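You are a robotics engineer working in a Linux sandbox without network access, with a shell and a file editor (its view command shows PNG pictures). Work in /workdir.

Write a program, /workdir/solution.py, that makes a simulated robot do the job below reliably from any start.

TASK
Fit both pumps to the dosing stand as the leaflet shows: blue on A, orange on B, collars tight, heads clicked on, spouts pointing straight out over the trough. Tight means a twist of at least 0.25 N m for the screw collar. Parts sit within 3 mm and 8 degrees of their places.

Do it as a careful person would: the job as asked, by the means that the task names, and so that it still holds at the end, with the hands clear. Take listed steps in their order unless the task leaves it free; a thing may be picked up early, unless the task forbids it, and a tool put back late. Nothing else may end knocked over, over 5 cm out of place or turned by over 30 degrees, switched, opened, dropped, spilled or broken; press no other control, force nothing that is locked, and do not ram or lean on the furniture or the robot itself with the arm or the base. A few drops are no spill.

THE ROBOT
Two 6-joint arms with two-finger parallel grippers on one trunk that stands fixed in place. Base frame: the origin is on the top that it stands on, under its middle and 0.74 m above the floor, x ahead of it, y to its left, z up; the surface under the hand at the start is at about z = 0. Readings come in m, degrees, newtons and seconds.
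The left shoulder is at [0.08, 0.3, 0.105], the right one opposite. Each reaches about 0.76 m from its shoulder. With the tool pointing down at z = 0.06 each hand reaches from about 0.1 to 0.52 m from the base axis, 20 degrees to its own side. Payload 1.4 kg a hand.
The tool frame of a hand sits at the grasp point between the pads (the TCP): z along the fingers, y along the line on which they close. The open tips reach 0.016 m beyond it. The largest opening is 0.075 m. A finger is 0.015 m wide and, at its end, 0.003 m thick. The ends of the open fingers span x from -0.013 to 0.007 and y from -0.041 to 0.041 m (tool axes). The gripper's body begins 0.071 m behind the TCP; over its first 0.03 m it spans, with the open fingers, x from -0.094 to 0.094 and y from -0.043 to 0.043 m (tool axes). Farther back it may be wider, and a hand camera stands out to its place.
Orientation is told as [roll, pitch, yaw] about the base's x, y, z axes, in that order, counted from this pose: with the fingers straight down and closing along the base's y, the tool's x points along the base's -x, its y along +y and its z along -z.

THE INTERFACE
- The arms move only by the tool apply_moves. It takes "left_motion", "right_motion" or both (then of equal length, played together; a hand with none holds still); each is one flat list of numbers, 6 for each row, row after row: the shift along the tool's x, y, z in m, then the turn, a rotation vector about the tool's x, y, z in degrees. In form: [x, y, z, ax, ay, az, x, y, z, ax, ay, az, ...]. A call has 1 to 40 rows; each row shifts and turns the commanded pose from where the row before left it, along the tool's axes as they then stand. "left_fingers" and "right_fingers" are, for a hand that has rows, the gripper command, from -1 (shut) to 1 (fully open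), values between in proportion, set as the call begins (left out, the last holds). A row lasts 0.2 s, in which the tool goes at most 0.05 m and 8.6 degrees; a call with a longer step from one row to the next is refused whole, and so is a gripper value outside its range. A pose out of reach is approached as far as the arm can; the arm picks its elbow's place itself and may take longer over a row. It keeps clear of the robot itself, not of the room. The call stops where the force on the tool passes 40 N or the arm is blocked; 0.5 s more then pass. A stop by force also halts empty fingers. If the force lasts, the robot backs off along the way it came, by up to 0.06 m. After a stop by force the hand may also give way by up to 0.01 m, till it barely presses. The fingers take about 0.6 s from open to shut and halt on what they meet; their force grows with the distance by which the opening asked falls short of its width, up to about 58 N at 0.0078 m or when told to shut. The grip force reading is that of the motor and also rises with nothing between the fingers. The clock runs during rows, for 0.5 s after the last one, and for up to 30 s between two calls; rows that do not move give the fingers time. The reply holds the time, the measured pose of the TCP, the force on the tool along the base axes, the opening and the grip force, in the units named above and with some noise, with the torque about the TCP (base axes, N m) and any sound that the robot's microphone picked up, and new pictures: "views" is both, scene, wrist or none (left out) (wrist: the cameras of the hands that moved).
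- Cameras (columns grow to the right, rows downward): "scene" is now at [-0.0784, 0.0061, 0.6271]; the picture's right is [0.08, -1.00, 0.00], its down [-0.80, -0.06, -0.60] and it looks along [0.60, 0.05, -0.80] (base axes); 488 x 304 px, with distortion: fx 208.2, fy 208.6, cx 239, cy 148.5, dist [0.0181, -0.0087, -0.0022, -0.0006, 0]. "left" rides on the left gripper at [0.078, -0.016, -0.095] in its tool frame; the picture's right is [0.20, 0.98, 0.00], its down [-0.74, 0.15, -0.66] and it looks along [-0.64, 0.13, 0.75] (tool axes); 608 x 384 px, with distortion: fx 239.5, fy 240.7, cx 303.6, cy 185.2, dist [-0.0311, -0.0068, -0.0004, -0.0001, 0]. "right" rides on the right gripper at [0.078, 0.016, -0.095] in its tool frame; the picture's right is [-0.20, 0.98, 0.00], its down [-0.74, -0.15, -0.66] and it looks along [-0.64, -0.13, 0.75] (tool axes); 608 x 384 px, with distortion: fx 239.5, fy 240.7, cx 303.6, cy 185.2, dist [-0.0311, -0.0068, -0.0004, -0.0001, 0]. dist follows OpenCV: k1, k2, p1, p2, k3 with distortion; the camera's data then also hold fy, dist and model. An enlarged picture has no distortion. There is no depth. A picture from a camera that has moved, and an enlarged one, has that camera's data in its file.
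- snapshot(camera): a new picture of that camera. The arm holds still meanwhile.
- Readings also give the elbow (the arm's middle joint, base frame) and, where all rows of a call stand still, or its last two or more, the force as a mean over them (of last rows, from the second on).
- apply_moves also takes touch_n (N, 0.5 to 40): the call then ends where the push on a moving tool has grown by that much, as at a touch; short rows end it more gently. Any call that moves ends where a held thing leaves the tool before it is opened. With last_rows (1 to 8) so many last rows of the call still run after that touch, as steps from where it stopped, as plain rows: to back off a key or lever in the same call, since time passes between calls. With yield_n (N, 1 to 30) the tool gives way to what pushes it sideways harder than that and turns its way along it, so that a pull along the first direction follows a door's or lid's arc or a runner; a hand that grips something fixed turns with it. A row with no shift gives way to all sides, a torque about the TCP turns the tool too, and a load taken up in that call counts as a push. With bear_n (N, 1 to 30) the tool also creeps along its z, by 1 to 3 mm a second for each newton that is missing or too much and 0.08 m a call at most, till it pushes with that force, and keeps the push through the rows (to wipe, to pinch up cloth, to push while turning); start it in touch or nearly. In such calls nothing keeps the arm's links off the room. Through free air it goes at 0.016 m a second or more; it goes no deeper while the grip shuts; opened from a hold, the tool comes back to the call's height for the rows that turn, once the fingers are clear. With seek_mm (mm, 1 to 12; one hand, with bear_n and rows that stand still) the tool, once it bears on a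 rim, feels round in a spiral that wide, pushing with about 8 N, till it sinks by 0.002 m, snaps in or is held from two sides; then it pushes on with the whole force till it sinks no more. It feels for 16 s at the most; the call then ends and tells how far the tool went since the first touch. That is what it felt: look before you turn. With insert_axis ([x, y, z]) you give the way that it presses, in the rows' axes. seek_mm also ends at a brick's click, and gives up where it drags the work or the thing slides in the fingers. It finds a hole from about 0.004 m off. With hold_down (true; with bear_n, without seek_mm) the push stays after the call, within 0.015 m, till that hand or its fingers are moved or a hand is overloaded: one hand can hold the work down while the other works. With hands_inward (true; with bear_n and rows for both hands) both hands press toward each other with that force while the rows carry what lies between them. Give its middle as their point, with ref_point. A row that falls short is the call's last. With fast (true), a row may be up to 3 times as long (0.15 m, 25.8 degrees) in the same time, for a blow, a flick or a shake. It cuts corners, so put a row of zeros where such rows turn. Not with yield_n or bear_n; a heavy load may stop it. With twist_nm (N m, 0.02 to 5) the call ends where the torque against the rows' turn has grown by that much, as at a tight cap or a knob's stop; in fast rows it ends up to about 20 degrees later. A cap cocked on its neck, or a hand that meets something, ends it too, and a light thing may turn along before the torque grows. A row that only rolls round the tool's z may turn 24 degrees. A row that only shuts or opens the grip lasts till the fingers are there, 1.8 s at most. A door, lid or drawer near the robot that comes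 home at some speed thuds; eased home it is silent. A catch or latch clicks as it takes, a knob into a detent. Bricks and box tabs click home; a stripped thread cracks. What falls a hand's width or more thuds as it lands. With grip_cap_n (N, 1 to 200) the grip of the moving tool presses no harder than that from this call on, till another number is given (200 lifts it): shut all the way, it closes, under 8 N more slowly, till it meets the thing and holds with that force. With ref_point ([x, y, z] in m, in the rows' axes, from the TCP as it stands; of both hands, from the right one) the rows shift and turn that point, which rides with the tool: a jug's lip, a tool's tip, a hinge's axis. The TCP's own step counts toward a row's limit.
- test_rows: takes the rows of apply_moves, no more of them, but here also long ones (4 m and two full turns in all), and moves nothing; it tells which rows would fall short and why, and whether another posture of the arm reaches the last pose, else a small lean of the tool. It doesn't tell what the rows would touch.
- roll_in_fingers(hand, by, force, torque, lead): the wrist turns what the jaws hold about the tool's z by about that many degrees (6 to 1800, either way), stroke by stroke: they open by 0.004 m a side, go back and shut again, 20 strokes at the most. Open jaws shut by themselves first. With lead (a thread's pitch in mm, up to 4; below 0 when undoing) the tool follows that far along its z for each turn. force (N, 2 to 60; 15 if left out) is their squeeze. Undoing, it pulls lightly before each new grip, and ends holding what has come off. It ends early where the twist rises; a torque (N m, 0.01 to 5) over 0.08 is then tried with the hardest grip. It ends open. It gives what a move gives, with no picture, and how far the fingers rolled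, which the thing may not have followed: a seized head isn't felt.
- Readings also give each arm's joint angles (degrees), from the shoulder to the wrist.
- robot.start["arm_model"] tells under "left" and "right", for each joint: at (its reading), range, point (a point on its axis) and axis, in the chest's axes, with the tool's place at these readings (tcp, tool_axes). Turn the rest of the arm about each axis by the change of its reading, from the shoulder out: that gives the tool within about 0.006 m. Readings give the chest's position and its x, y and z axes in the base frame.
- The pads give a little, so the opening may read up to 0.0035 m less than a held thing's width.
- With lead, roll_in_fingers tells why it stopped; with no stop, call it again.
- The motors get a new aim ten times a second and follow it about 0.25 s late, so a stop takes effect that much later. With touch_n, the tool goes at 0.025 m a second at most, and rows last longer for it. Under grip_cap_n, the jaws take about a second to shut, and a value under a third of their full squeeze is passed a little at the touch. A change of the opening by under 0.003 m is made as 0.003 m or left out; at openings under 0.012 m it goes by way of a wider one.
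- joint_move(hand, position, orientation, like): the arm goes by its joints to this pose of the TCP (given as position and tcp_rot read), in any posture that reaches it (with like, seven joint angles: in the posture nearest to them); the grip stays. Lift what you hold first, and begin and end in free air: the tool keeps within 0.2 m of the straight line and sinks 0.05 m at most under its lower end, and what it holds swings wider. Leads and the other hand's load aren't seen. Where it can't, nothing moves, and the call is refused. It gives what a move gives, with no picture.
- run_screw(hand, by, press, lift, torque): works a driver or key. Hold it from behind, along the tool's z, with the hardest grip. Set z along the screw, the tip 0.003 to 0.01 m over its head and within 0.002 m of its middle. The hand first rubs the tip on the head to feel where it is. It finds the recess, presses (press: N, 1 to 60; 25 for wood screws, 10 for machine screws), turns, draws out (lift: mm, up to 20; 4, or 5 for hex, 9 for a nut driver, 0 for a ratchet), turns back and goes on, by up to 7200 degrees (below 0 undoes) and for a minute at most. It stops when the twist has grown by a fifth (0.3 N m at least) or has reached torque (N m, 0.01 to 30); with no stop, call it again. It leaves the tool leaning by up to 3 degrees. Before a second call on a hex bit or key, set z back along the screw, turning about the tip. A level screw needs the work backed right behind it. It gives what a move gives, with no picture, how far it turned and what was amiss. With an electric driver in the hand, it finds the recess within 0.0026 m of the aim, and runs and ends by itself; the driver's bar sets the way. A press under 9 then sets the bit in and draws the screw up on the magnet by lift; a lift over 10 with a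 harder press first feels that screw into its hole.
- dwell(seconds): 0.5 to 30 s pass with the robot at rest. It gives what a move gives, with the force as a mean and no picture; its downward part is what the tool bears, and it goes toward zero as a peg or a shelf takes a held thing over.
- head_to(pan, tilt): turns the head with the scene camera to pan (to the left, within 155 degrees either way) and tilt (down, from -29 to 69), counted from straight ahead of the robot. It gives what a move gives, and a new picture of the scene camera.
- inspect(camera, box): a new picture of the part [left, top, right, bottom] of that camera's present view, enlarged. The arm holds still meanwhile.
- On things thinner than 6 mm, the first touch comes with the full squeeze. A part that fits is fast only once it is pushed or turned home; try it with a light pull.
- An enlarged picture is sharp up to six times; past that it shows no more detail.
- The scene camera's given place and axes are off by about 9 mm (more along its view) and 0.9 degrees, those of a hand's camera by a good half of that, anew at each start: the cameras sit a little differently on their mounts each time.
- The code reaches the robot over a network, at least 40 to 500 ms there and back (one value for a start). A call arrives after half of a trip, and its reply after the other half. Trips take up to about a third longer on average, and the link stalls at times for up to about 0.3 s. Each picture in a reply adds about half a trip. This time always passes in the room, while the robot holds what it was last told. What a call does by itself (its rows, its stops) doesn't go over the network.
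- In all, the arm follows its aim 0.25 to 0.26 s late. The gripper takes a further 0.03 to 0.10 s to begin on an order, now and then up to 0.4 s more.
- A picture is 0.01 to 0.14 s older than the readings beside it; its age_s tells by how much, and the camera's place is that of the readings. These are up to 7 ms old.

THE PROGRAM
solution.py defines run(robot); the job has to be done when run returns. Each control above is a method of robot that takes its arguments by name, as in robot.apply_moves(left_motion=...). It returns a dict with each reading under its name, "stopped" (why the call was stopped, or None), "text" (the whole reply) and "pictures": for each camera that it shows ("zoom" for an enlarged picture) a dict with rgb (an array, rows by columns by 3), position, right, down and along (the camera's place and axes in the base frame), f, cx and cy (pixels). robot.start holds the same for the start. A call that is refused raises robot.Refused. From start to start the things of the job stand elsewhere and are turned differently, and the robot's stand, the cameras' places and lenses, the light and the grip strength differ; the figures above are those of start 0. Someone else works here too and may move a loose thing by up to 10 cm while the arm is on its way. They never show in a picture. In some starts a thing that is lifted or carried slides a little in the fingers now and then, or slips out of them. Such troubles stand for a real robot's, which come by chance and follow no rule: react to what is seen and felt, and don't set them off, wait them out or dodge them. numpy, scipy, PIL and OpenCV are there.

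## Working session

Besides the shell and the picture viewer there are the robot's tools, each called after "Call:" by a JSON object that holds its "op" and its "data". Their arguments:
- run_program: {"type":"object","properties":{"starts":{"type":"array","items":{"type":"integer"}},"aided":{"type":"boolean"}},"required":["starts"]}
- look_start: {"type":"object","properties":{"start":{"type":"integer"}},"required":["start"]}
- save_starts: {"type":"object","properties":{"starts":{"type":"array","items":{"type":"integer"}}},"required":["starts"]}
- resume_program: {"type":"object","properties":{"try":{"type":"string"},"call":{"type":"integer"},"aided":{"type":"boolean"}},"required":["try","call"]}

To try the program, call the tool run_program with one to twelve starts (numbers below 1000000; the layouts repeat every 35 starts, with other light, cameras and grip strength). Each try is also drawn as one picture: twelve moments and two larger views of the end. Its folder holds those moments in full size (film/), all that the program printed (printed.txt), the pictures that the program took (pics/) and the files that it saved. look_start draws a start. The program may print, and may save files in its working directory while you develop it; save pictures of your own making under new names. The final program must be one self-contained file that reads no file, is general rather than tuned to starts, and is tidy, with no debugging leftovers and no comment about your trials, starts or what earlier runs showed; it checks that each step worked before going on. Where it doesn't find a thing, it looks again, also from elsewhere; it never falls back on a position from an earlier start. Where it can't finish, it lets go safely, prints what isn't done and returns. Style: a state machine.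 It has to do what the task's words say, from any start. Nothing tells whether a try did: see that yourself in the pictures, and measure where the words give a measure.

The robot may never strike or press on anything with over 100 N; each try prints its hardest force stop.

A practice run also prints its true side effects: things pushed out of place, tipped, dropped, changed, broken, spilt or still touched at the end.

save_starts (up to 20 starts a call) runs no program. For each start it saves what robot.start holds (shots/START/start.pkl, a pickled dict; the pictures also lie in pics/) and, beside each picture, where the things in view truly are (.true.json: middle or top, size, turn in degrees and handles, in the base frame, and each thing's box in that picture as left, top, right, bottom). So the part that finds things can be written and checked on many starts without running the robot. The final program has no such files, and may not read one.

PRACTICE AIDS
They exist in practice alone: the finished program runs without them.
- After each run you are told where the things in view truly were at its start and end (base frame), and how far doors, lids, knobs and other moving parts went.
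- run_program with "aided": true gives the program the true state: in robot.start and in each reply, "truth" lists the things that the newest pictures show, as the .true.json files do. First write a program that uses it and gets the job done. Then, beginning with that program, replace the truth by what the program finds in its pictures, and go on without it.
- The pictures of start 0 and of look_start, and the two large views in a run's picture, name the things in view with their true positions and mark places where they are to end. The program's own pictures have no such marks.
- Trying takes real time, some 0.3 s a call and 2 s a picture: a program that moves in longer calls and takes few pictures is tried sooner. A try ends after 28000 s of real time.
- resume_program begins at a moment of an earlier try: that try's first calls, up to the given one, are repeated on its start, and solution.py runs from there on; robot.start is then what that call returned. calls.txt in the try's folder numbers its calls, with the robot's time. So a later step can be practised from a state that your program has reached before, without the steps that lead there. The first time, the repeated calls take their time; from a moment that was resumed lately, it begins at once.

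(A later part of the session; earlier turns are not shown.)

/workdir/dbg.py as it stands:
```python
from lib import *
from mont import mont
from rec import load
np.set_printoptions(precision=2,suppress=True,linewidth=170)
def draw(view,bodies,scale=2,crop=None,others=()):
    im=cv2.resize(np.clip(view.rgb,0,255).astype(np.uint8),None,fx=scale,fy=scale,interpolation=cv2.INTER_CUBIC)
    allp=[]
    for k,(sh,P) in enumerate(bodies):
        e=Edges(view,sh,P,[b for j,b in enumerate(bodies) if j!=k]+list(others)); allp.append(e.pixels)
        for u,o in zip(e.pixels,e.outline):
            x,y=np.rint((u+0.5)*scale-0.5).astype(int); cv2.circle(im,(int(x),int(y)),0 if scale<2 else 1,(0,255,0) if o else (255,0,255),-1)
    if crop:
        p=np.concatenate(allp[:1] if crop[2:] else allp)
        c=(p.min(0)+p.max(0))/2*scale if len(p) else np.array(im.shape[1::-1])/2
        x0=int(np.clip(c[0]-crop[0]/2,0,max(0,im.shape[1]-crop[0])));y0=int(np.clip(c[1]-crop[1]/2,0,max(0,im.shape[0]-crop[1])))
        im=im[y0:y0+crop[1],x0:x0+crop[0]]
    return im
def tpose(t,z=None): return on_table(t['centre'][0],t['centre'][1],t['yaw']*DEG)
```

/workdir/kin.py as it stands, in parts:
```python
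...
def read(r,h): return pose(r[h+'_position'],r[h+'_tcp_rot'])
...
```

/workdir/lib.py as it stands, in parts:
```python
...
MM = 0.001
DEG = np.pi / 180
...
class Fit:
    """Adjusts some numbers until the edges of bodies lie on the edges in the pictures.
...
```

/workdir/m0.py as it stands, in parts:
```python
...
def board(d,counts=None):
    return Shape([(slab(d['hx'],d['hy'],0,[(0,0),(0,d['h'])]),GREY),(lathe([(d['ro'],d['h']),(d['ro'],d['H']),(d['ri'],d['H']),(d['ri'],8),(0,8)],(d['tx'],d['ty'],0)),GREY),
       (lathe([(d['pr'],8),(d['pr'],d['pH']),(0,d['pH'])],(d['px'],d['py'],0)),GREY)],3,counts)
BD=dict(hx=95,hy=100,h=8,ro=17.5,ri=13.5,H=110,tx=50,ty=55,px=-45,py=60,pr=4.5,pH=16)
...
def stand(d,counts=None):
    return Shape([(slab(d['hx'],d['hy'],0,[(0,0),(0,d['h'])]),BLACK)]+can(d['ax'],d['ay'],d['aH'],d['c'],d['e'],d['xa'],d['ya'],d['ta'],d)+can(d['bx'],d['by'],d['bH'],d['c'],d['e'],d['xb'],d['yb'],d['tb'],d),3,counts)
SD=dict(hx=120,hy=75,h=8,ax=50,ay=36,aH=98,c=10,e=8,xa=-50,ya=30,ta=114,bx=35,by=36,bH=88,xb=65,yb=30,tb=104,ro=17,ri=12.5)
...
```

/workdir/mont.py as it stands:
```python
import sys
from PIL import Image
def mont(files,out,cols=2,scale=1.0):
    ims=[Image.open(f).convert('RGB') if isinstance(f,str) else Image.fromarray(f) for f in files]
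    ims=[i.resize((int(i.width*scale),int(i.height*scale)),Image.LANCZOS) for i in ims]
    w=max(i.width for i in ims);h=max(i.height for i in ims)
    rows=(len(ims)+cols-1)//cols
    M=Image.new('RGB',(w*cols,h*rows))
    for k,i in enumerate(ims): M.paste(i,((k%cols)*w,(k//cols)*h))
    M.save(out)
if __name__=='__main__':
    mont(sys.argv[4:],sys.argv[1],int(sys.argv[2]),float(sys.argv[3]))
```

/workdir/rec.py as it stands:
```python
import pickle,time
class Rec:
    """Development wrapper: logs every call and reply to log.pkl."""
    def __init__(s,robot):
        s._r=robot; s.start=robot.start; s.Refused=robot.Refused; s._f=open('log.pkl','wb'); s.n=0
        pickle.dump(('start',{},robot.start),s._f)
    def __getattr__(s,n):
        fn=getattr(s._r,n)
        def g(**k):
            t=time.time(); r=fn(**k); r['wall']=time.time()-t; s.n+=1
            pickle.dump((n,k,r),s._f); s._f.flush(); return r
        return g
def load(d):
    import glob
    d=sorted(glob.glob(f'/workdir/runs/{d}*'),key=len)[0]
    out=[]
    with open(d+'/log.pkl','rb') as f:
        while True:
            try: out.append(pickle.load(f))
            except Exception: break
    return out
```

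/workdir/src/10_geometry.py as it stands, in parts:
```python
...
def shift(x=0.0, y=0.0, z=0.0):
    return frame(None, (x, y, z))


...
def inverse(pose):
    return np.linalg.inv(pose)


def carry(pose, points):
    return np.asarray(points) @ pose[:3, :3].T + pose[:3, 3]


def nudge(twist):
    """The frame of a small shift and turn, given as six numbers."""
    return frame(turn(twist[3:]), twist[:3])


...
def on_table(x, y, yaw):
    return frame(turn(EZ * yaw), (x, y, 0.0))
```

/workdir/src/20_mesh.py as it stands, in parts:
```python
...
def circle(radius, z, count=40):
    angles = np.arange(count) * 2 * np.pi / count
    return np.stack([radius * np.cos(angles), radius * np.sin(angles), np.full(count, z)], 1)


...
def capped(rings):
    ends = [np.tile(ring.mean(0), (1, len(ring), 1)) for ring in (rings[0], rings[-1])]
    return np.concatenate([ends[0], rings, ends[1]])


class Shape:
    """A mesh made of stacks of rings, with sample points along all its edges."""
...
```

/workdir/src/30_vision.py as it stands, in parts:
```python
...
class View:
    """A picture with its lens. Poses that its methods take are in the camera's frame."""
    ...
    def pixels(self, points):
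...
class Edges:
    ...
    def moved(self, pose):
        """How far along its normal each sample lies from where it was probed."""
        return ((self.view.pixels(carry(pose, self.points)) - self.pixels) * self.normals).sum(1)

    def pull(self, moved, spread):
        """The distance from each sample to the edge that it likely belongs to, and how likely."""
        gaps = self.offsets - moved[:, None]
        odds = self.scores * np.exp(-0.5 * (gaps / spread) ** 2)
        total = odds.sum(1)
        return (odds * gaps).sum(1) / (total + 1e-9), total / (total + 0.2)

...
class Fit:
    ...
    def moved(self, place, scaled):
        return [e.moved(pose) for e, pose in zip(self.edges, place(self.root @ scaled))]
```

View /workdir/v/a.png

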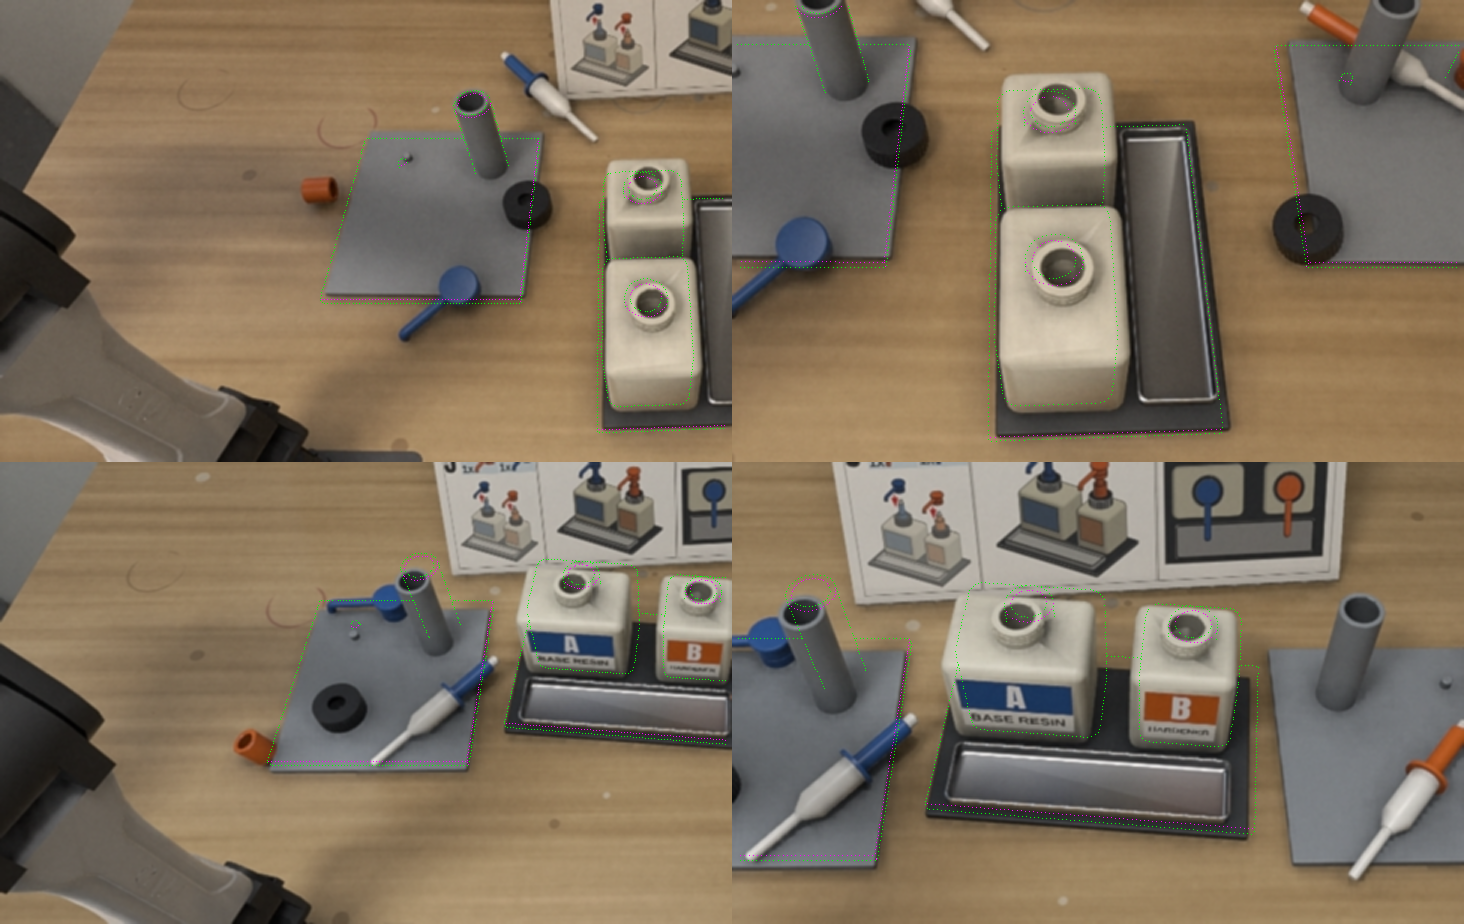

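```bash
cd /workdir; cat > dims.py <<'E'
from dbg import *
def dimstep(fits,models,sig=3.0):
    """fits: (Fit, place, [model key per track]); models: key -> (builder, dims dict, free names, shape)"""
    names=[]
    for k,m in models.items():
        for n in m[2]:
            if not any(m[1] is d and n==nn for d,nn in names): names.append((m[1],n))
    dP={}
    for k,(b,d,free,sh) in models.items():
        for i,(dd,n) in enumerate(names):
            if dd is d: dP[k,i]=(b({**d,n:d[n]+0.01},sh.counts).points-sh.points)/0.01
    H=np.eye(len(names))/sig**2; g=np.zeros(len(names)); ss=[]
    for f,place,keys in fits:
        sc=np.linalg.solve(f.root,f.values); mv=f.moved(place,sc); here=np.concatenate(mv)
        gaps,odds=(np.concatenate(c) for c in zip(*[e.pull(m,1.3) for e,m in zip(f.edges,mv)]))
        A=np.array([np.concatenate(f.moved(place,sc+1e-3*e))-here for e in np.eye(len(sc))])*1e3
        B=[]
        for i in range(len(names)):
            row=[]
            for e,k,P,m in zip(f.edges,keys,f.poses,mv):
                if (k,i) in dP: row.append((((e.view.pixels(carry(P,e.points+dP[k,i][e.index]*0.01))-e.pixels)*e.normals).sum(1)-m)/0.01)
                else: row.append(np.zeros(len(m)))
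            B.append(np.concatenate(row))
        B=np.array(B); w=odds*0.3
        AA=np.linalg.inv((A*w)@A.T+np.eye(len(sc))); BA=(B*w)@A.T
        H+=(B*w)@B.T-BA@AA@BA.T; g+=(B*w)@gaps-BA@AA@((A*w)@gaps-sc); ss.append(np.sqrt((odds*gaps**2).sum()/odds.sum()))
    dx=np.linalg.solve(H,g); sd=np.sqrt(np.diag(np.linalg.inv(H)))
    for (d,n),x in zip(names,dx): d[n]+=1.3*x
    return ' '.join('%s=%.2f%s'%(n,d[n],'?' if s>0.3 else '') for (d,n),s in zip(names,sd))+' rms %.2f'%np.mean(ss)
STARTS=[0,1,2,3,4,5,9,10,13,15,17,18]
E
cat > m1.py <<'E'
from dims import *
from m0 import *
import pickle,time
BD2={**BD,'tx':-50,'px':45}
C={}
for s in STARTS:
    L=load(f'005_start{s}'); tr={t['name'].split()[0]:t for t in L[3][2]['truth']}
    C[s]=([View(L[k][2]['pictures']['zoom']) for k in (4,6,7)],[tpose(tr[n]) for n in ('first','second','dosing')])
X={}
for it in range(7):
    M={0:(board,BD,[n for n in BD if n not in('hx','hy','h')],board(BD)),1:(board,BD2,['tx','ty','px','py','ro','ri'],board(BD2)),2:(stand,SD,[n for n in SD if n not in ('hx','hy')],stand(SD))}
    fits=[];t0=time.time()
    for s,(vs,Ps) in C.items():
        def place(x,vs=vs,Ps=Ps):
            c=inverse(vs[0].told@nudge(x[:6])); return [c@Ps[k]@on_table(*x[6+3*k:9+3*k]) for k in range(3)]
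        f=Fit([(vs[k],M[k][3],[]) for k in range(3)],place,[.01]*3+[.02]*3+[.0004,.0004,.006]*3,(24,12,6) if it==0 else (8,5),X.get(s)); X[s]=f.values
        fits.append((f,place,[0,1,2]))
        if it==6: print(s,f.values[:3]*1000,f.values[3:6]/DEG,np.array(f.support),f.values[6:]*1000)
    r=dimstep(fits,M)
    if it>4: print(r,time.time()-t0)
pickle.dump(X,open('v/scenecal.pkl','wb'))
E
python3 m1.py
```

```text
Traceback (most recent call last):
  File "/workdir/m1.py", line 8, in <module>
    C[s]=([View(L[k][2]['pictures']['zoom']) for k in (4,6,7)],[tpose(tr[n]) for n in ('first','second','dosing')])
                                                                      ~~^^^
KeyError: 'first'
```

```bash
cd /workdir; cat >> dbg.py <<'E'
def alltruth(L):
    d={}
    for _,_,r in L:
        for t in r.get('truth',[]): d[(t['name'],tuple(t['centre']))]=t
    return list(d.values())
E
python3 -c "
from dims import *
for s in STARTS:
    L=load(f'005_start{s}'); print(s,len(L[3][2]['truth']),[l[0][:4] for l in L[:8]],L[3][2]['head pan, tilt'],L[3][2]['pictures']['scene']['position']*1000,L[5][2]['pictures']['zoom']['position']*1000)
"
```

```text
0 11 ['star', 'join', 'join', 'head', 'insp', 'insp', 'insp', 'insp'] [0.0, 57.0] [-83.1   0.1 621.4] [-83.1   0.1 621.4]
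1 11 ['star', 'join', 'join', 'head', 'insp', 'insp', 'insp', 'insp'] [0.0, 57.1] [-83.1  -0.  621.3] [-83.1  -0.  621.3]
2 10 ['star', 'join', 'join', 'head', 'insp', 'insp', 'insp', 'insp'] [-0.1, 56.9] [-83.   -0.1 621.5] [-83.   -0.1 621.5]
3 10 ['star', 'join', 'join', 'head', 'insp', 'insp', 'insp', 'insp'] [-0.1, 57.1] [-83.1  -0.2 621.4] [-83.2  -0.2 621.4]
4 11 ['star', 'join', 'join', 'head', 'insp', 'insp', 'insp', 'insp'] [0.1, 57.1] [-83.2   0.1 621.3] [-83.2   0.1 621.3]
5 10 ['star', 'join', 'join', 'head', 'insp', 'insp', 'insp', 'insp'] [-0.1, 57.0] [-83.   -0.1 621.5] [-83.   -0.1 621.5]
9 10 ['star', 'join', 'join', 'head', 'insp', 'insp', 'insp', 'insp'] [-0.1, 57.1] [-83.1  -0.1 621.3] [-83.1  -0.1 621.3]
10 11 ['star', 'join', 'join', 'head', 'insp', 'insp', 'insp', 'insp'] [-0.1, 57.1] [-83.2  -0.  621.3] [-83.2  -0.  621.3]
13 10 ['star', 'join', 'join', 'head', 'insp', 'insp', 'insp', 'insp'] [-0.1, 57.1] [-83.1  -0.1 621.3] [-83.1  -0.1 621.3]
15 11 ['star', 'join', 'join', 'head', 'insp', 'insp', 'insp', 'insp'] [0.0, 57.0] [-83.1  -0.  621.4] [-83.1  -0.  621.4]
17 10 ['star', 'join', 'join', 'head', 'insp', 'insp', 'insp', 'insp'] [0.1, 57.0] [-83.1   0.1 621.4] [-83.1   0.1 621.4]
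18 10 ['star', 'join', 'join', 'head', 'insp', 'insp', 'insp', 'insp'] [0.0, 56.9] [-83.   -0.  621.5] [-83.    0.1 621.5]
```

```bash
cd /workdir; sed -i "s/for t in L\[3\]\[2\]\['truth'\]/for t in alltruth(L)/" m1.py; python3 m1.py
```

```text
ro=15.77 ri=12.65 H=108.94? tx=45.02? ty=50.15? px=-44.90? py=59.42? pr=4.16? pH=16.14? tx=-45.42 ty=51.26 px=44.13? py=60.74? ro=15.30 ri=12.72 h=5.78 ax=50.91 ay=37.15 aH=90.95 c=7.39? e=-1.91 xa=-55.81 ya=29.89 ta=113.31 bx=37.29 by=37.67 bH=82.86 xb=61.26 yb=31.27 tb=107.95? ro=17.74 ri=12.43 rms 0.68 0.5212864875793457
0 [-2.47 -8.23  5.44] [-0.97 -0.31 -0.45] [0.88 0.89 0.77] [-0.6  -0.11 -2.34  0.54 -0.08 -3.03  0.17 -0.07  1.75]
1 [ 3.5  -3.78  7.  ] [-0.06 -0.15 -0.93] [0.88 0.92 0.75] [-0.58 -0.16  0.57  0.64 -0.07 -5.47  0.22  0.06 -0.22]
2 [ 1.52  1.47 -9.17] [-0.03 -0.27 -0.34] [0.94 0.84 0.85] [-0.14 -0.05  0.26  0.26  0.02 -1.31 -0.07 -0.11 -1.06]
3 [-0.36 -5.24  9.9 ] [-0.44  0.14 -0.4 ] [0.92 0.86 0.76] [-0.54 -0.09 -0.37  0.49 -0.07 -1.45  0.15 -0.02 -0.83]
4 [-1.98  0.46 -0.7 ] [ 0.14 -0.23 -0.02] [0.82 0.85 0.8 ] [-0.21 -0.17  1.01  0.14 -0.12 -1.78 -0.22  0.15 -2.55]
5 [-4.22 -3.38 -0.68] [ 0.94 -1.55  0.3 ] [0.8  0.9  0.74] [-0.4  -0.11 -3.13  0.43 -0.06  0.08 -0.16 -0.02  1.19]
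9 [ -9.55   6.12 -13.72] [0.11 0.7  0.74] [0.91 0.89 0.7 ] [-0.61 -0.02 -3.13  0.5   0.11 -3.04 -0.08 -0.09  4.  ]
10 [ 1.72 -0.53 -0.8 ] [ 0.11 -0.06 -0.43] [0.92 0.85 0.67] [-0.52 -0.1  -0.82  0.56 -0.17  0.45  0.27  0.05  3.25]
13 [  2.08  -3.   -16.47] [-0.02 -0.34  0.28] [0.85 0.88 0.73] [-0.59 -0.15 -0.14  0.53  0.07 -5.75  0.08 -0.08 -7.01]
15 [ -1.05  -0.97 -10.  ] [ 0.32 -0.78  0.24] [0.9  0.83 0.84] [-0.32 -0.12  5.23  0.19 -0.24 -6.3  -0.34  0.22  2.82]
17 [ -5.64  -7.1  -12.28] [-0.01  0.7   0.34] [0.9  0.85 0.7 ] [-0.38 -0.07 -0.21  0.38 -0.04 -2.79  0.01  0.11  2.66]
18 [ 5.9  -0.13  6.64] [-0.47 -0.02 -1.06] [0.86 0.84 0.8 ] [-0.32 -0.02 -2.96  0.18  0.   -2.    0.03  0.13 -0.06]
ro=15.83 ri=12.72 H=109.76? tx=45.28? ty=49.28? px=-44.74? py=59.32? pr=4.16? pH=16.23? tx=-45.18 ty=51.22 px=43.97? py=60.68? ro=15.55 ri=12.59 h=6.01 ax=51.28 ay=37.11 aH=91.22 c=7.85? e=-1.32 xa=-55.86 ya=29.89 ta=113.41 bx=37.38 by=37.72 bH=83.39 xb=61.14 yb=31.33 tb=108.24? ro=17.78 ri=12.45 rms 0.67 0.5217897891998291
```

```bash
cd /workdir; python3 -c "
from dbg import *
L=load('004'); 
mont([L[k][2]['pictures']['zoom']['rgb'][::-1,::-1].copy() for k in (27,30,40,43)],'v/a.png',2,1.25)"
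```

```text
(no output)
```

View /workdir/v/a.png

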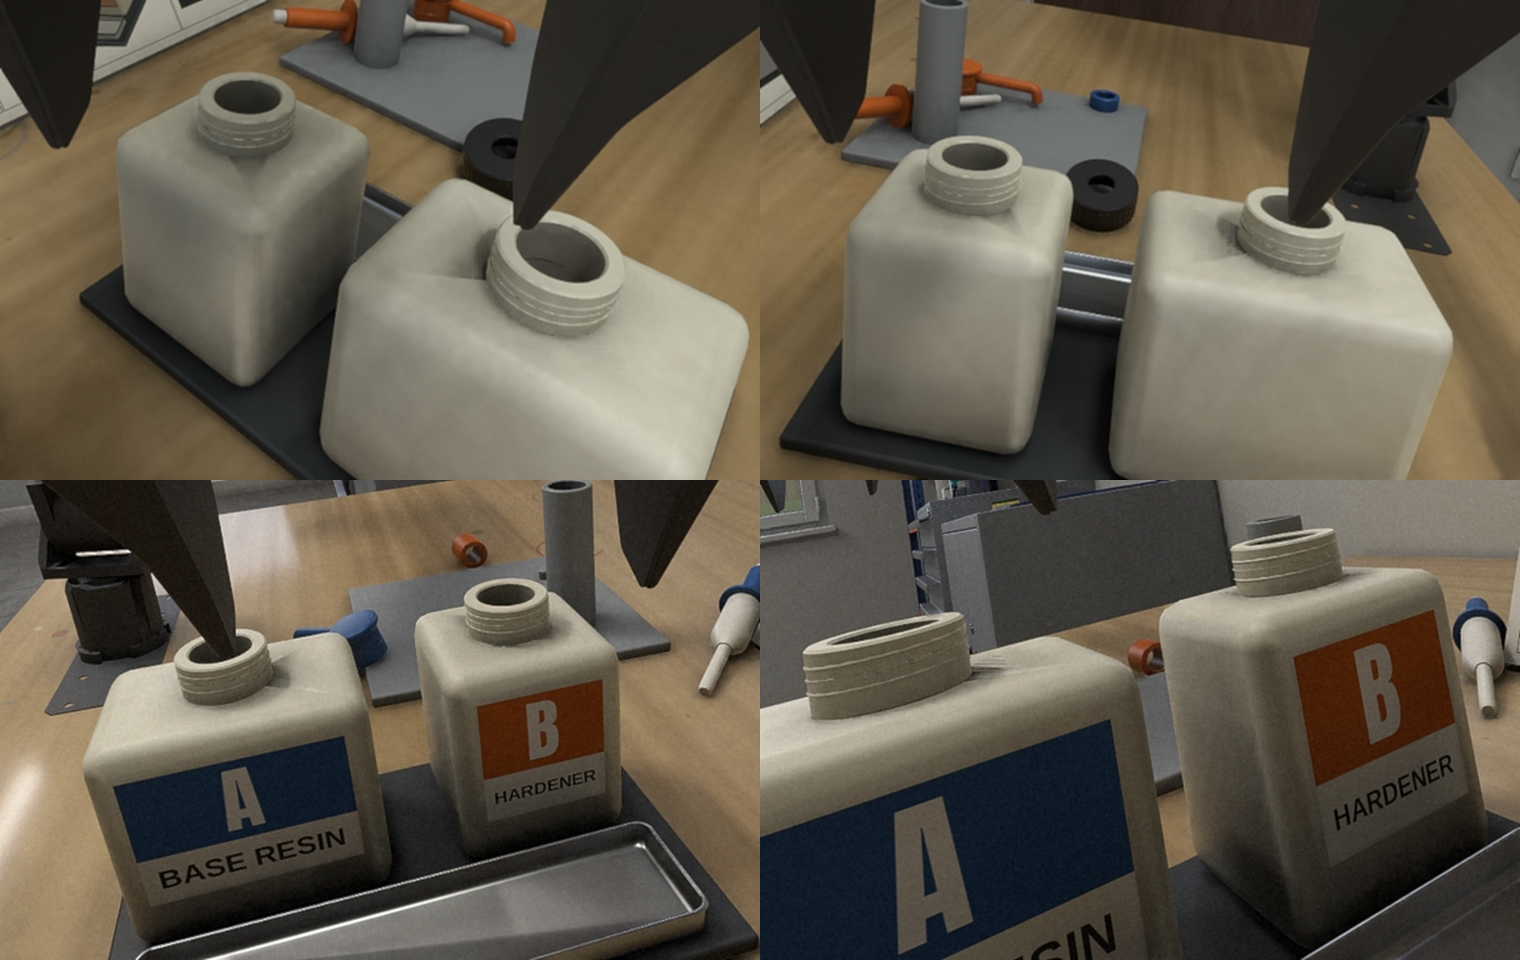

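```bash
cd /workdir; python3 -c "
from dbg import *
L=load('005_start2'); ims=[]
def grid(im):
    im=np.clip((im/255.)**0.6*255,0,255).astype(np.uint8).copy()
    for x in range(0,608,50): cv2.line(im,(x,378),(x,383),(255,0,0)); cv2.putText(im,str(x),(x-10,375),0,0.3,(255,255,0))
    for y in range(0,384,50): cv2.line(im,(50,y),(55,y),(255,0,0)); cv2.putText(im,str(y),(57,y+3),0,0.3,(255,255,0))
    return im[110:,50:560]
for h in ('left','right'):
    ks=[k for k,l in enumerate(L) if l[0]=='apply_moves' and h in l[2]['pictures']]
    ks=[[k for k,l in enumerate(L) if l[0]=='snapshot' and h in l[2]['pictures']][-2]]+ks
    print(ks,[L[k][2].get(h+'_width') for k in ks],[L[k][2].get(h+'_grasp_force') for k in ks],L[ks[0]][2].keys())
    ims+=[grid(L[k][2]['pictures'][h]['rgb']) for k in (ks[0],ks[2],ks[3])]
mont([ims[i] for i in (0,3,1,4,2,5)],'v/a.png',2,1.6)"
```

```text
[38, 43, 44, 45] [None, 0.049, 0.0259, 0.0] [None, 0.1, 0.0, 43.8] dict_keys(['stopped', 'text', 'taken', 'truth', 'pictures', 'wall'])
[68, 73, 74, 75] [None, 0.049, 0.0259, 0.0] [None, 0.1, 0.1, 43.7] dict_keys(['stopped', 'text', 'taken', 'truth', 'pictures', 'wall'])
```

View /workdir/v/a.png

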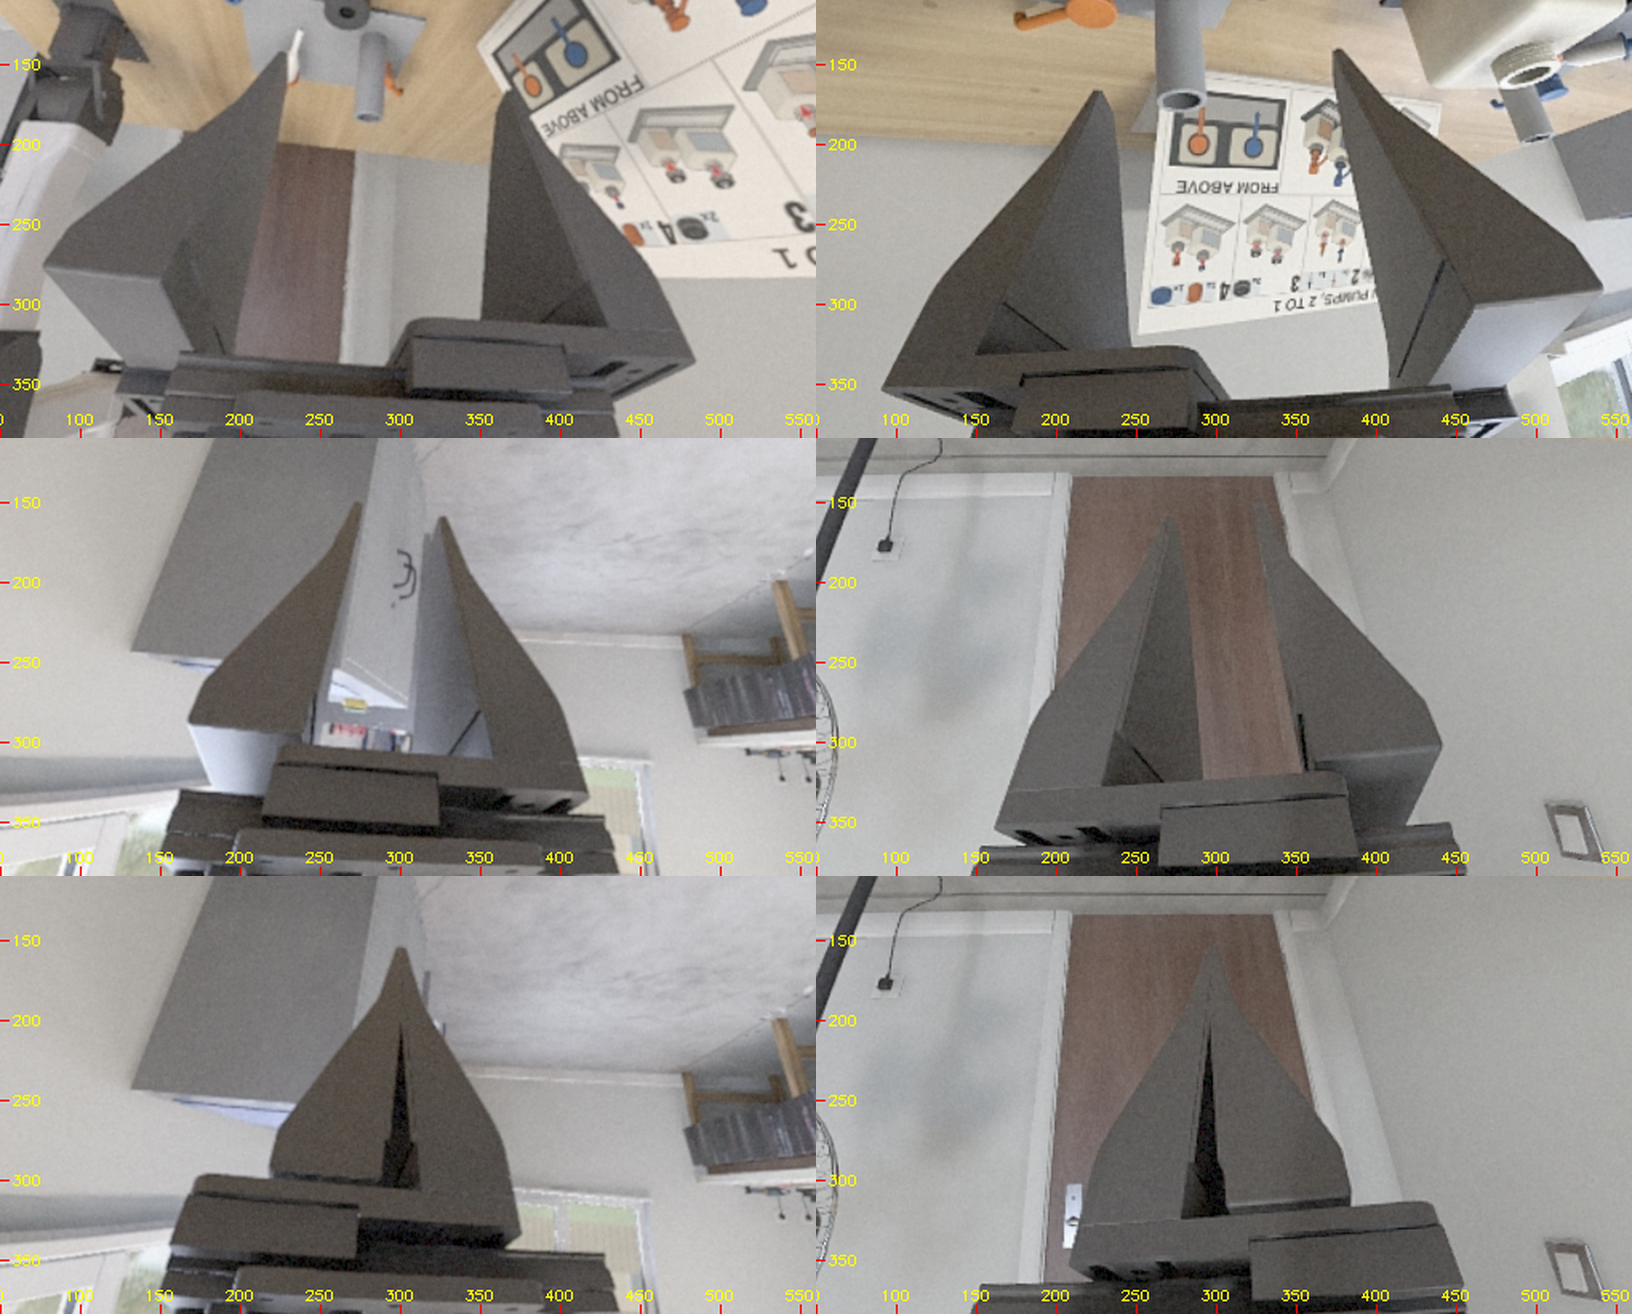

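```bash
cd /workdir; cat > t.py <<'E'
from dbg import *
import kin
L=load('005_start2'); r=L[45][2]; v=View(r['pictures']['left']); M=inverse(kin.read(r,'left'))@v.told
from scipy.optimize import least_squares
def tri(sg,obs):
    f=lambda p:np.concatenate([v.pixels(carry(inverse(M),p+[0,sg*w/2,0]))-u for w,u in obs])
    o=least_squares(f,[0,0,-0.02]); return o.x*1000,np.abs(o.fun).max().round(1)
W=(0.075,0.0259,0)
for n,sg,us in [('tipL',-1,[(226,143),(273,151),(298,155)]),('kinkL',-1,[(205,167),(259,178),(288,183)]),('c1L',-1,[(88,258),(177,268),(222,275)]),('c2L',-1,[(78,275),(168,286),(219,292)]),
 ('c1R',1,[(455,283),(400,281),(365,278)]),('c2R',1,[(484,335),(417,334),(375,331)]),('inR',1,[(430,314),(358,310),(312,305)]),('slR',1,[(418,287),(350,280),(309,274)]),('barR',1,[(313,309),(228,301),(176,296)]),('backR',1,[(359,180),(316,171)]),('inL',-1,[(150,283),(241,293)])]:
    print(n,*tri(sg,list(zip(W,np.array(us)))))
L=load('004'); ims=[]
for k in (18,20):
    v=View(L[k][2]['pictures']['zoom']); P=inverse(v.told)@kin.read(L[k-1][2],'left')
    im=cv2.resize(np.clip((v.rgb/255.)**0.55*255,0,255).astype(np.uint8),None,fx=3,fy=3,interpolation=cv2.INTER_CUBIC)
    for y,c in ((-37.5,(255,0,0)),(37.5,(0,255,0))):
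      for x in range(-100,21,20):
        for z in range(-100,21,20):
            u=v.pixels(carry(P,np.array([x,y,z])*MM))*3; cv2.circle(im,(int(u[0]),int(u[1])),4 if x==0 and z==0 else 2,c,-1)
    ims.append(im[50:850,500:1250]); print(inverse(P)[:3,3])
mont(ims,'v/a.png',2)
E
python3 t.py
```

```text
tipL [ 6.51 -5.02 11.34] 0.5
kinkL [  5.66  -9.18 -10.46] 1.8
c1L [  8.11 -26.87 -59.42] 1.0
c2L [  7.53 -26.94 -64.39] 2.0
c1R [  1.56  22.37 -51.71] 2.1
c2R [  6.85  19.18 -71.53] 1.1
inR [  9.22   0.21 -66.66] 1.8
slR [  9.45  -0.73 -57.69] 1.5
barR [  8.23 -36.9  -67.09] 1.8
backR [ 1.35 -6.99  6.23] 0.9
inL [  8.44  -7.47 -64.53] 0.2
[-0.28 -0.33 -0.17]
[-0.32  0.29 -0.17]
```

View /workdir/v/a.png

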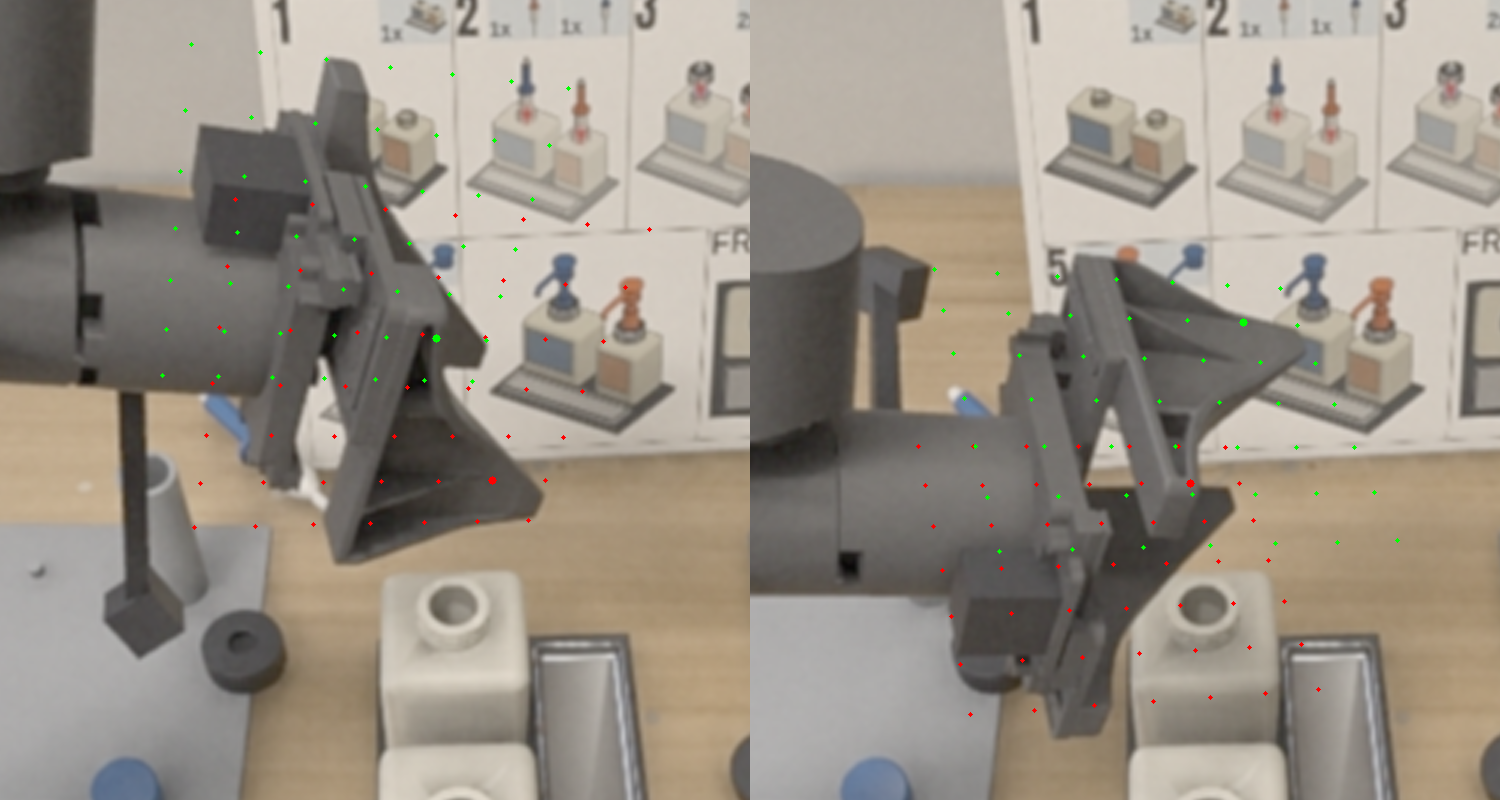

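```bash
cd /workdir; cat > m2.py <<'E'
from dims import *
import kin,pickle
FD=dict(xf=7,xf3=6.5,xb0=-50,xb1=-46,xb2=-17,xb3=-1,yi0=3.5,yi1=3.,yi2=0.2,yi3=0,yo0=24,yo1=23,yo2=7,yo3=2.5,z0=-62,z1=-54,z2=-8,z3=16)
def finger(sg):
    def b(d,counts=None):
        rings=[]
        for k in range(4):
            xf=d['xf3'] if k==3 else d['xf']
            r=[(xf,d[f'yo{k}']*sg,d[f'z{k}']),(d[f'xb{k}'],d[f'yo{k}']*sg,d[f'z{k}']),(d[f'xb{k}'],d[f'yi{k}']*sg,d[f'z{k}']),(xf,d[f'yi{k}']*sg,d[f'z{k}'])]
            rings.append(r[::sg])
        return Shape([(capped(np.array(rings,float)),[UNSEEN,UNSEEN,BLACK,BLACK,BLACK])],0.7,counts)
    return b
cases=[]
for s in range(4):
    L=load(f'005_start{s}')
    for h in kin.SIDE:
        rs=[L[0][2]]+[l[2] for l in L if l[0]=='apply_moves' and h in l[2]['pictures']]
        vs=[(View(r['pictures'][h]),r[h+'_width']) for r in rs]
        cases.append((vs,inverse(kin.read(rs[0],h))@vs[0][0].told,[.003]*3+[.006]*3))
for s in range(4,20):
    r=pickle.load(open(f'shots/{s}/start.pkl','rb'))
    for h in kin.SIDE:
        v=View(r['pictures'][h]); cases.append(([(v,r[h+'_width'])],inverse(kin.read(r,h))@v.told,[.003]*3+[.006]*3))
X={}
for it in range(7):
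    M={sg:(finger(sg),FD,[n for n in FD if n not in('z0','xb0','yi0','yo0','yi3','z3','xf')],finger(sg)(FD)) for sg in (1,-1)}
    fits=[]
    for i,(vs,C,pr) in enumerate(cases):
        def place(x,vs=vs,C=C):
            c=inverse(C@nudge(x)); return [c@shift(y=sg*w/2) for v,w in vs for sg in (1,-1)]
        f=Fit([(v,M[sg][3],[]) for v,w in vs for sg in (1,-1)],place,pr,(24,12,6) if it==0 else (8,4),X.get(i)); X[i]=f.values
        fits.append((f,place,[1,-1]*len(vs)))
    print(dimstep(fits,M))
A=np.array(list(X.values()))*([1000]*3+[1/DEG]*3)
print(A[:8],A[::2].mean(0),A[1::2].mean(0),A.std(0),np.sqrt(np.diag(fits[0][0].covariance))*([1000]*3+[1/DEG]*3),np.sqrt(np.diag(fits[10][0].covariance))*([1000]*3+[1/DEG]*3),np.array([np.mean(f[0].support) for f in fits]))
mont([draw(f.edges[k].view,[(M[1][3],f.poses[k]),(M[-1][3],f.poses[k+1])],1.7)[180:600,100:900] for f,k in ((fits[0][0],0),(fits[3][0],0),(fits[4][0],4),(fits[7][0],2))],'v/a.png',2)
E
python3 m2.py | tail -14
```

```text
xf3=5.49 xb1=-60.01? xb2=-27.91 xb3=-5.98 yi1=2.43 yi2=0.22 yo1=21.51? yo2=6.76 yo3=2.88 z1=-48.02? z2=-12.28 rms 0.39
xf3=5.48 xb1=-59.85? xb2=-28.07 xb3=-5.96 yi1=2.40 yi2=0.22 yo1=21.43? yo2=6.80 yo3=2.85 z1=-47.73? z2=-12.30 rms 0.38
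xf3=5.48 xb1=-59.64? xb2=-28.08 xb3=-5.97 yi1=2.39 yi2=0.22 yo1=21.36? yo2=6.81 yo3=2.85 z1=-47.58? z2=-12.34 rms 0.37
xf3=5.48 xb1=-59.47? xb2=-28.10 xb3=-5.97 yi1=2.38 yi2=0.22 yo1=21.29? yo2=6.81 yo3=2.84 z1=-47.40? z2=-12.35 rms 0.38
xf3=5.46 xb1=-59.27? xb2=-28.05 xb3=-5.95 yi1=2.37 yi2=0.22 yo1=21.21? yo2=6.79 yo3=2.88 z1=-47.22? z2=-12.31 rms 0.38
[[ 0.62 -3.74 12.19 -0.33 -0.34 -0.04]
 [-1.29 -5.09  0.47  0.89  0.13  0.06]
 [-2.36 -1.1  -3.58 -0.18 -0.35 -0.47]
 [-3.45 -2.01  5.24 -0.18  0.17  0.22]
 [ 2.94 -1.11  3.57  0.01 -0.12  0.16]
 [ 0.72 -0.68 11.1  -0.15  0.49 -0.08]
 [ 3.01 -0.1  12.4   0.12 -0.33 -0.08]
 [-0.68  0.83  1.53  0.91  0.47  0.26]] [ 1.46  0.33  4.84 -0.01  0.04  0.01] [-1.21 -0.66  1.92  0.12  0.01  0.22] [3.14 2.68 6.11 0.28 0.29 0.25] [0.12 0.18 0.14 0.11 0.06 0.05] [0.36 0.32 0.24 0.17 0.15 0.09] [0.83 0.63 0.84 0.62 0.82 0.68 0.8  0.57 0.87 0.85 0.96 0.78 0.87 0.79 0.91 0.85 0.93 0.85 0.96 0.84 0.96 0.87 0.89 0.85 0.92 0.8  0.86 0.84 0.9  0.82 0.89 0.81 0.93
 0.8  0.86 0.84 0.88 0.9  0.97 0.9 ]
```

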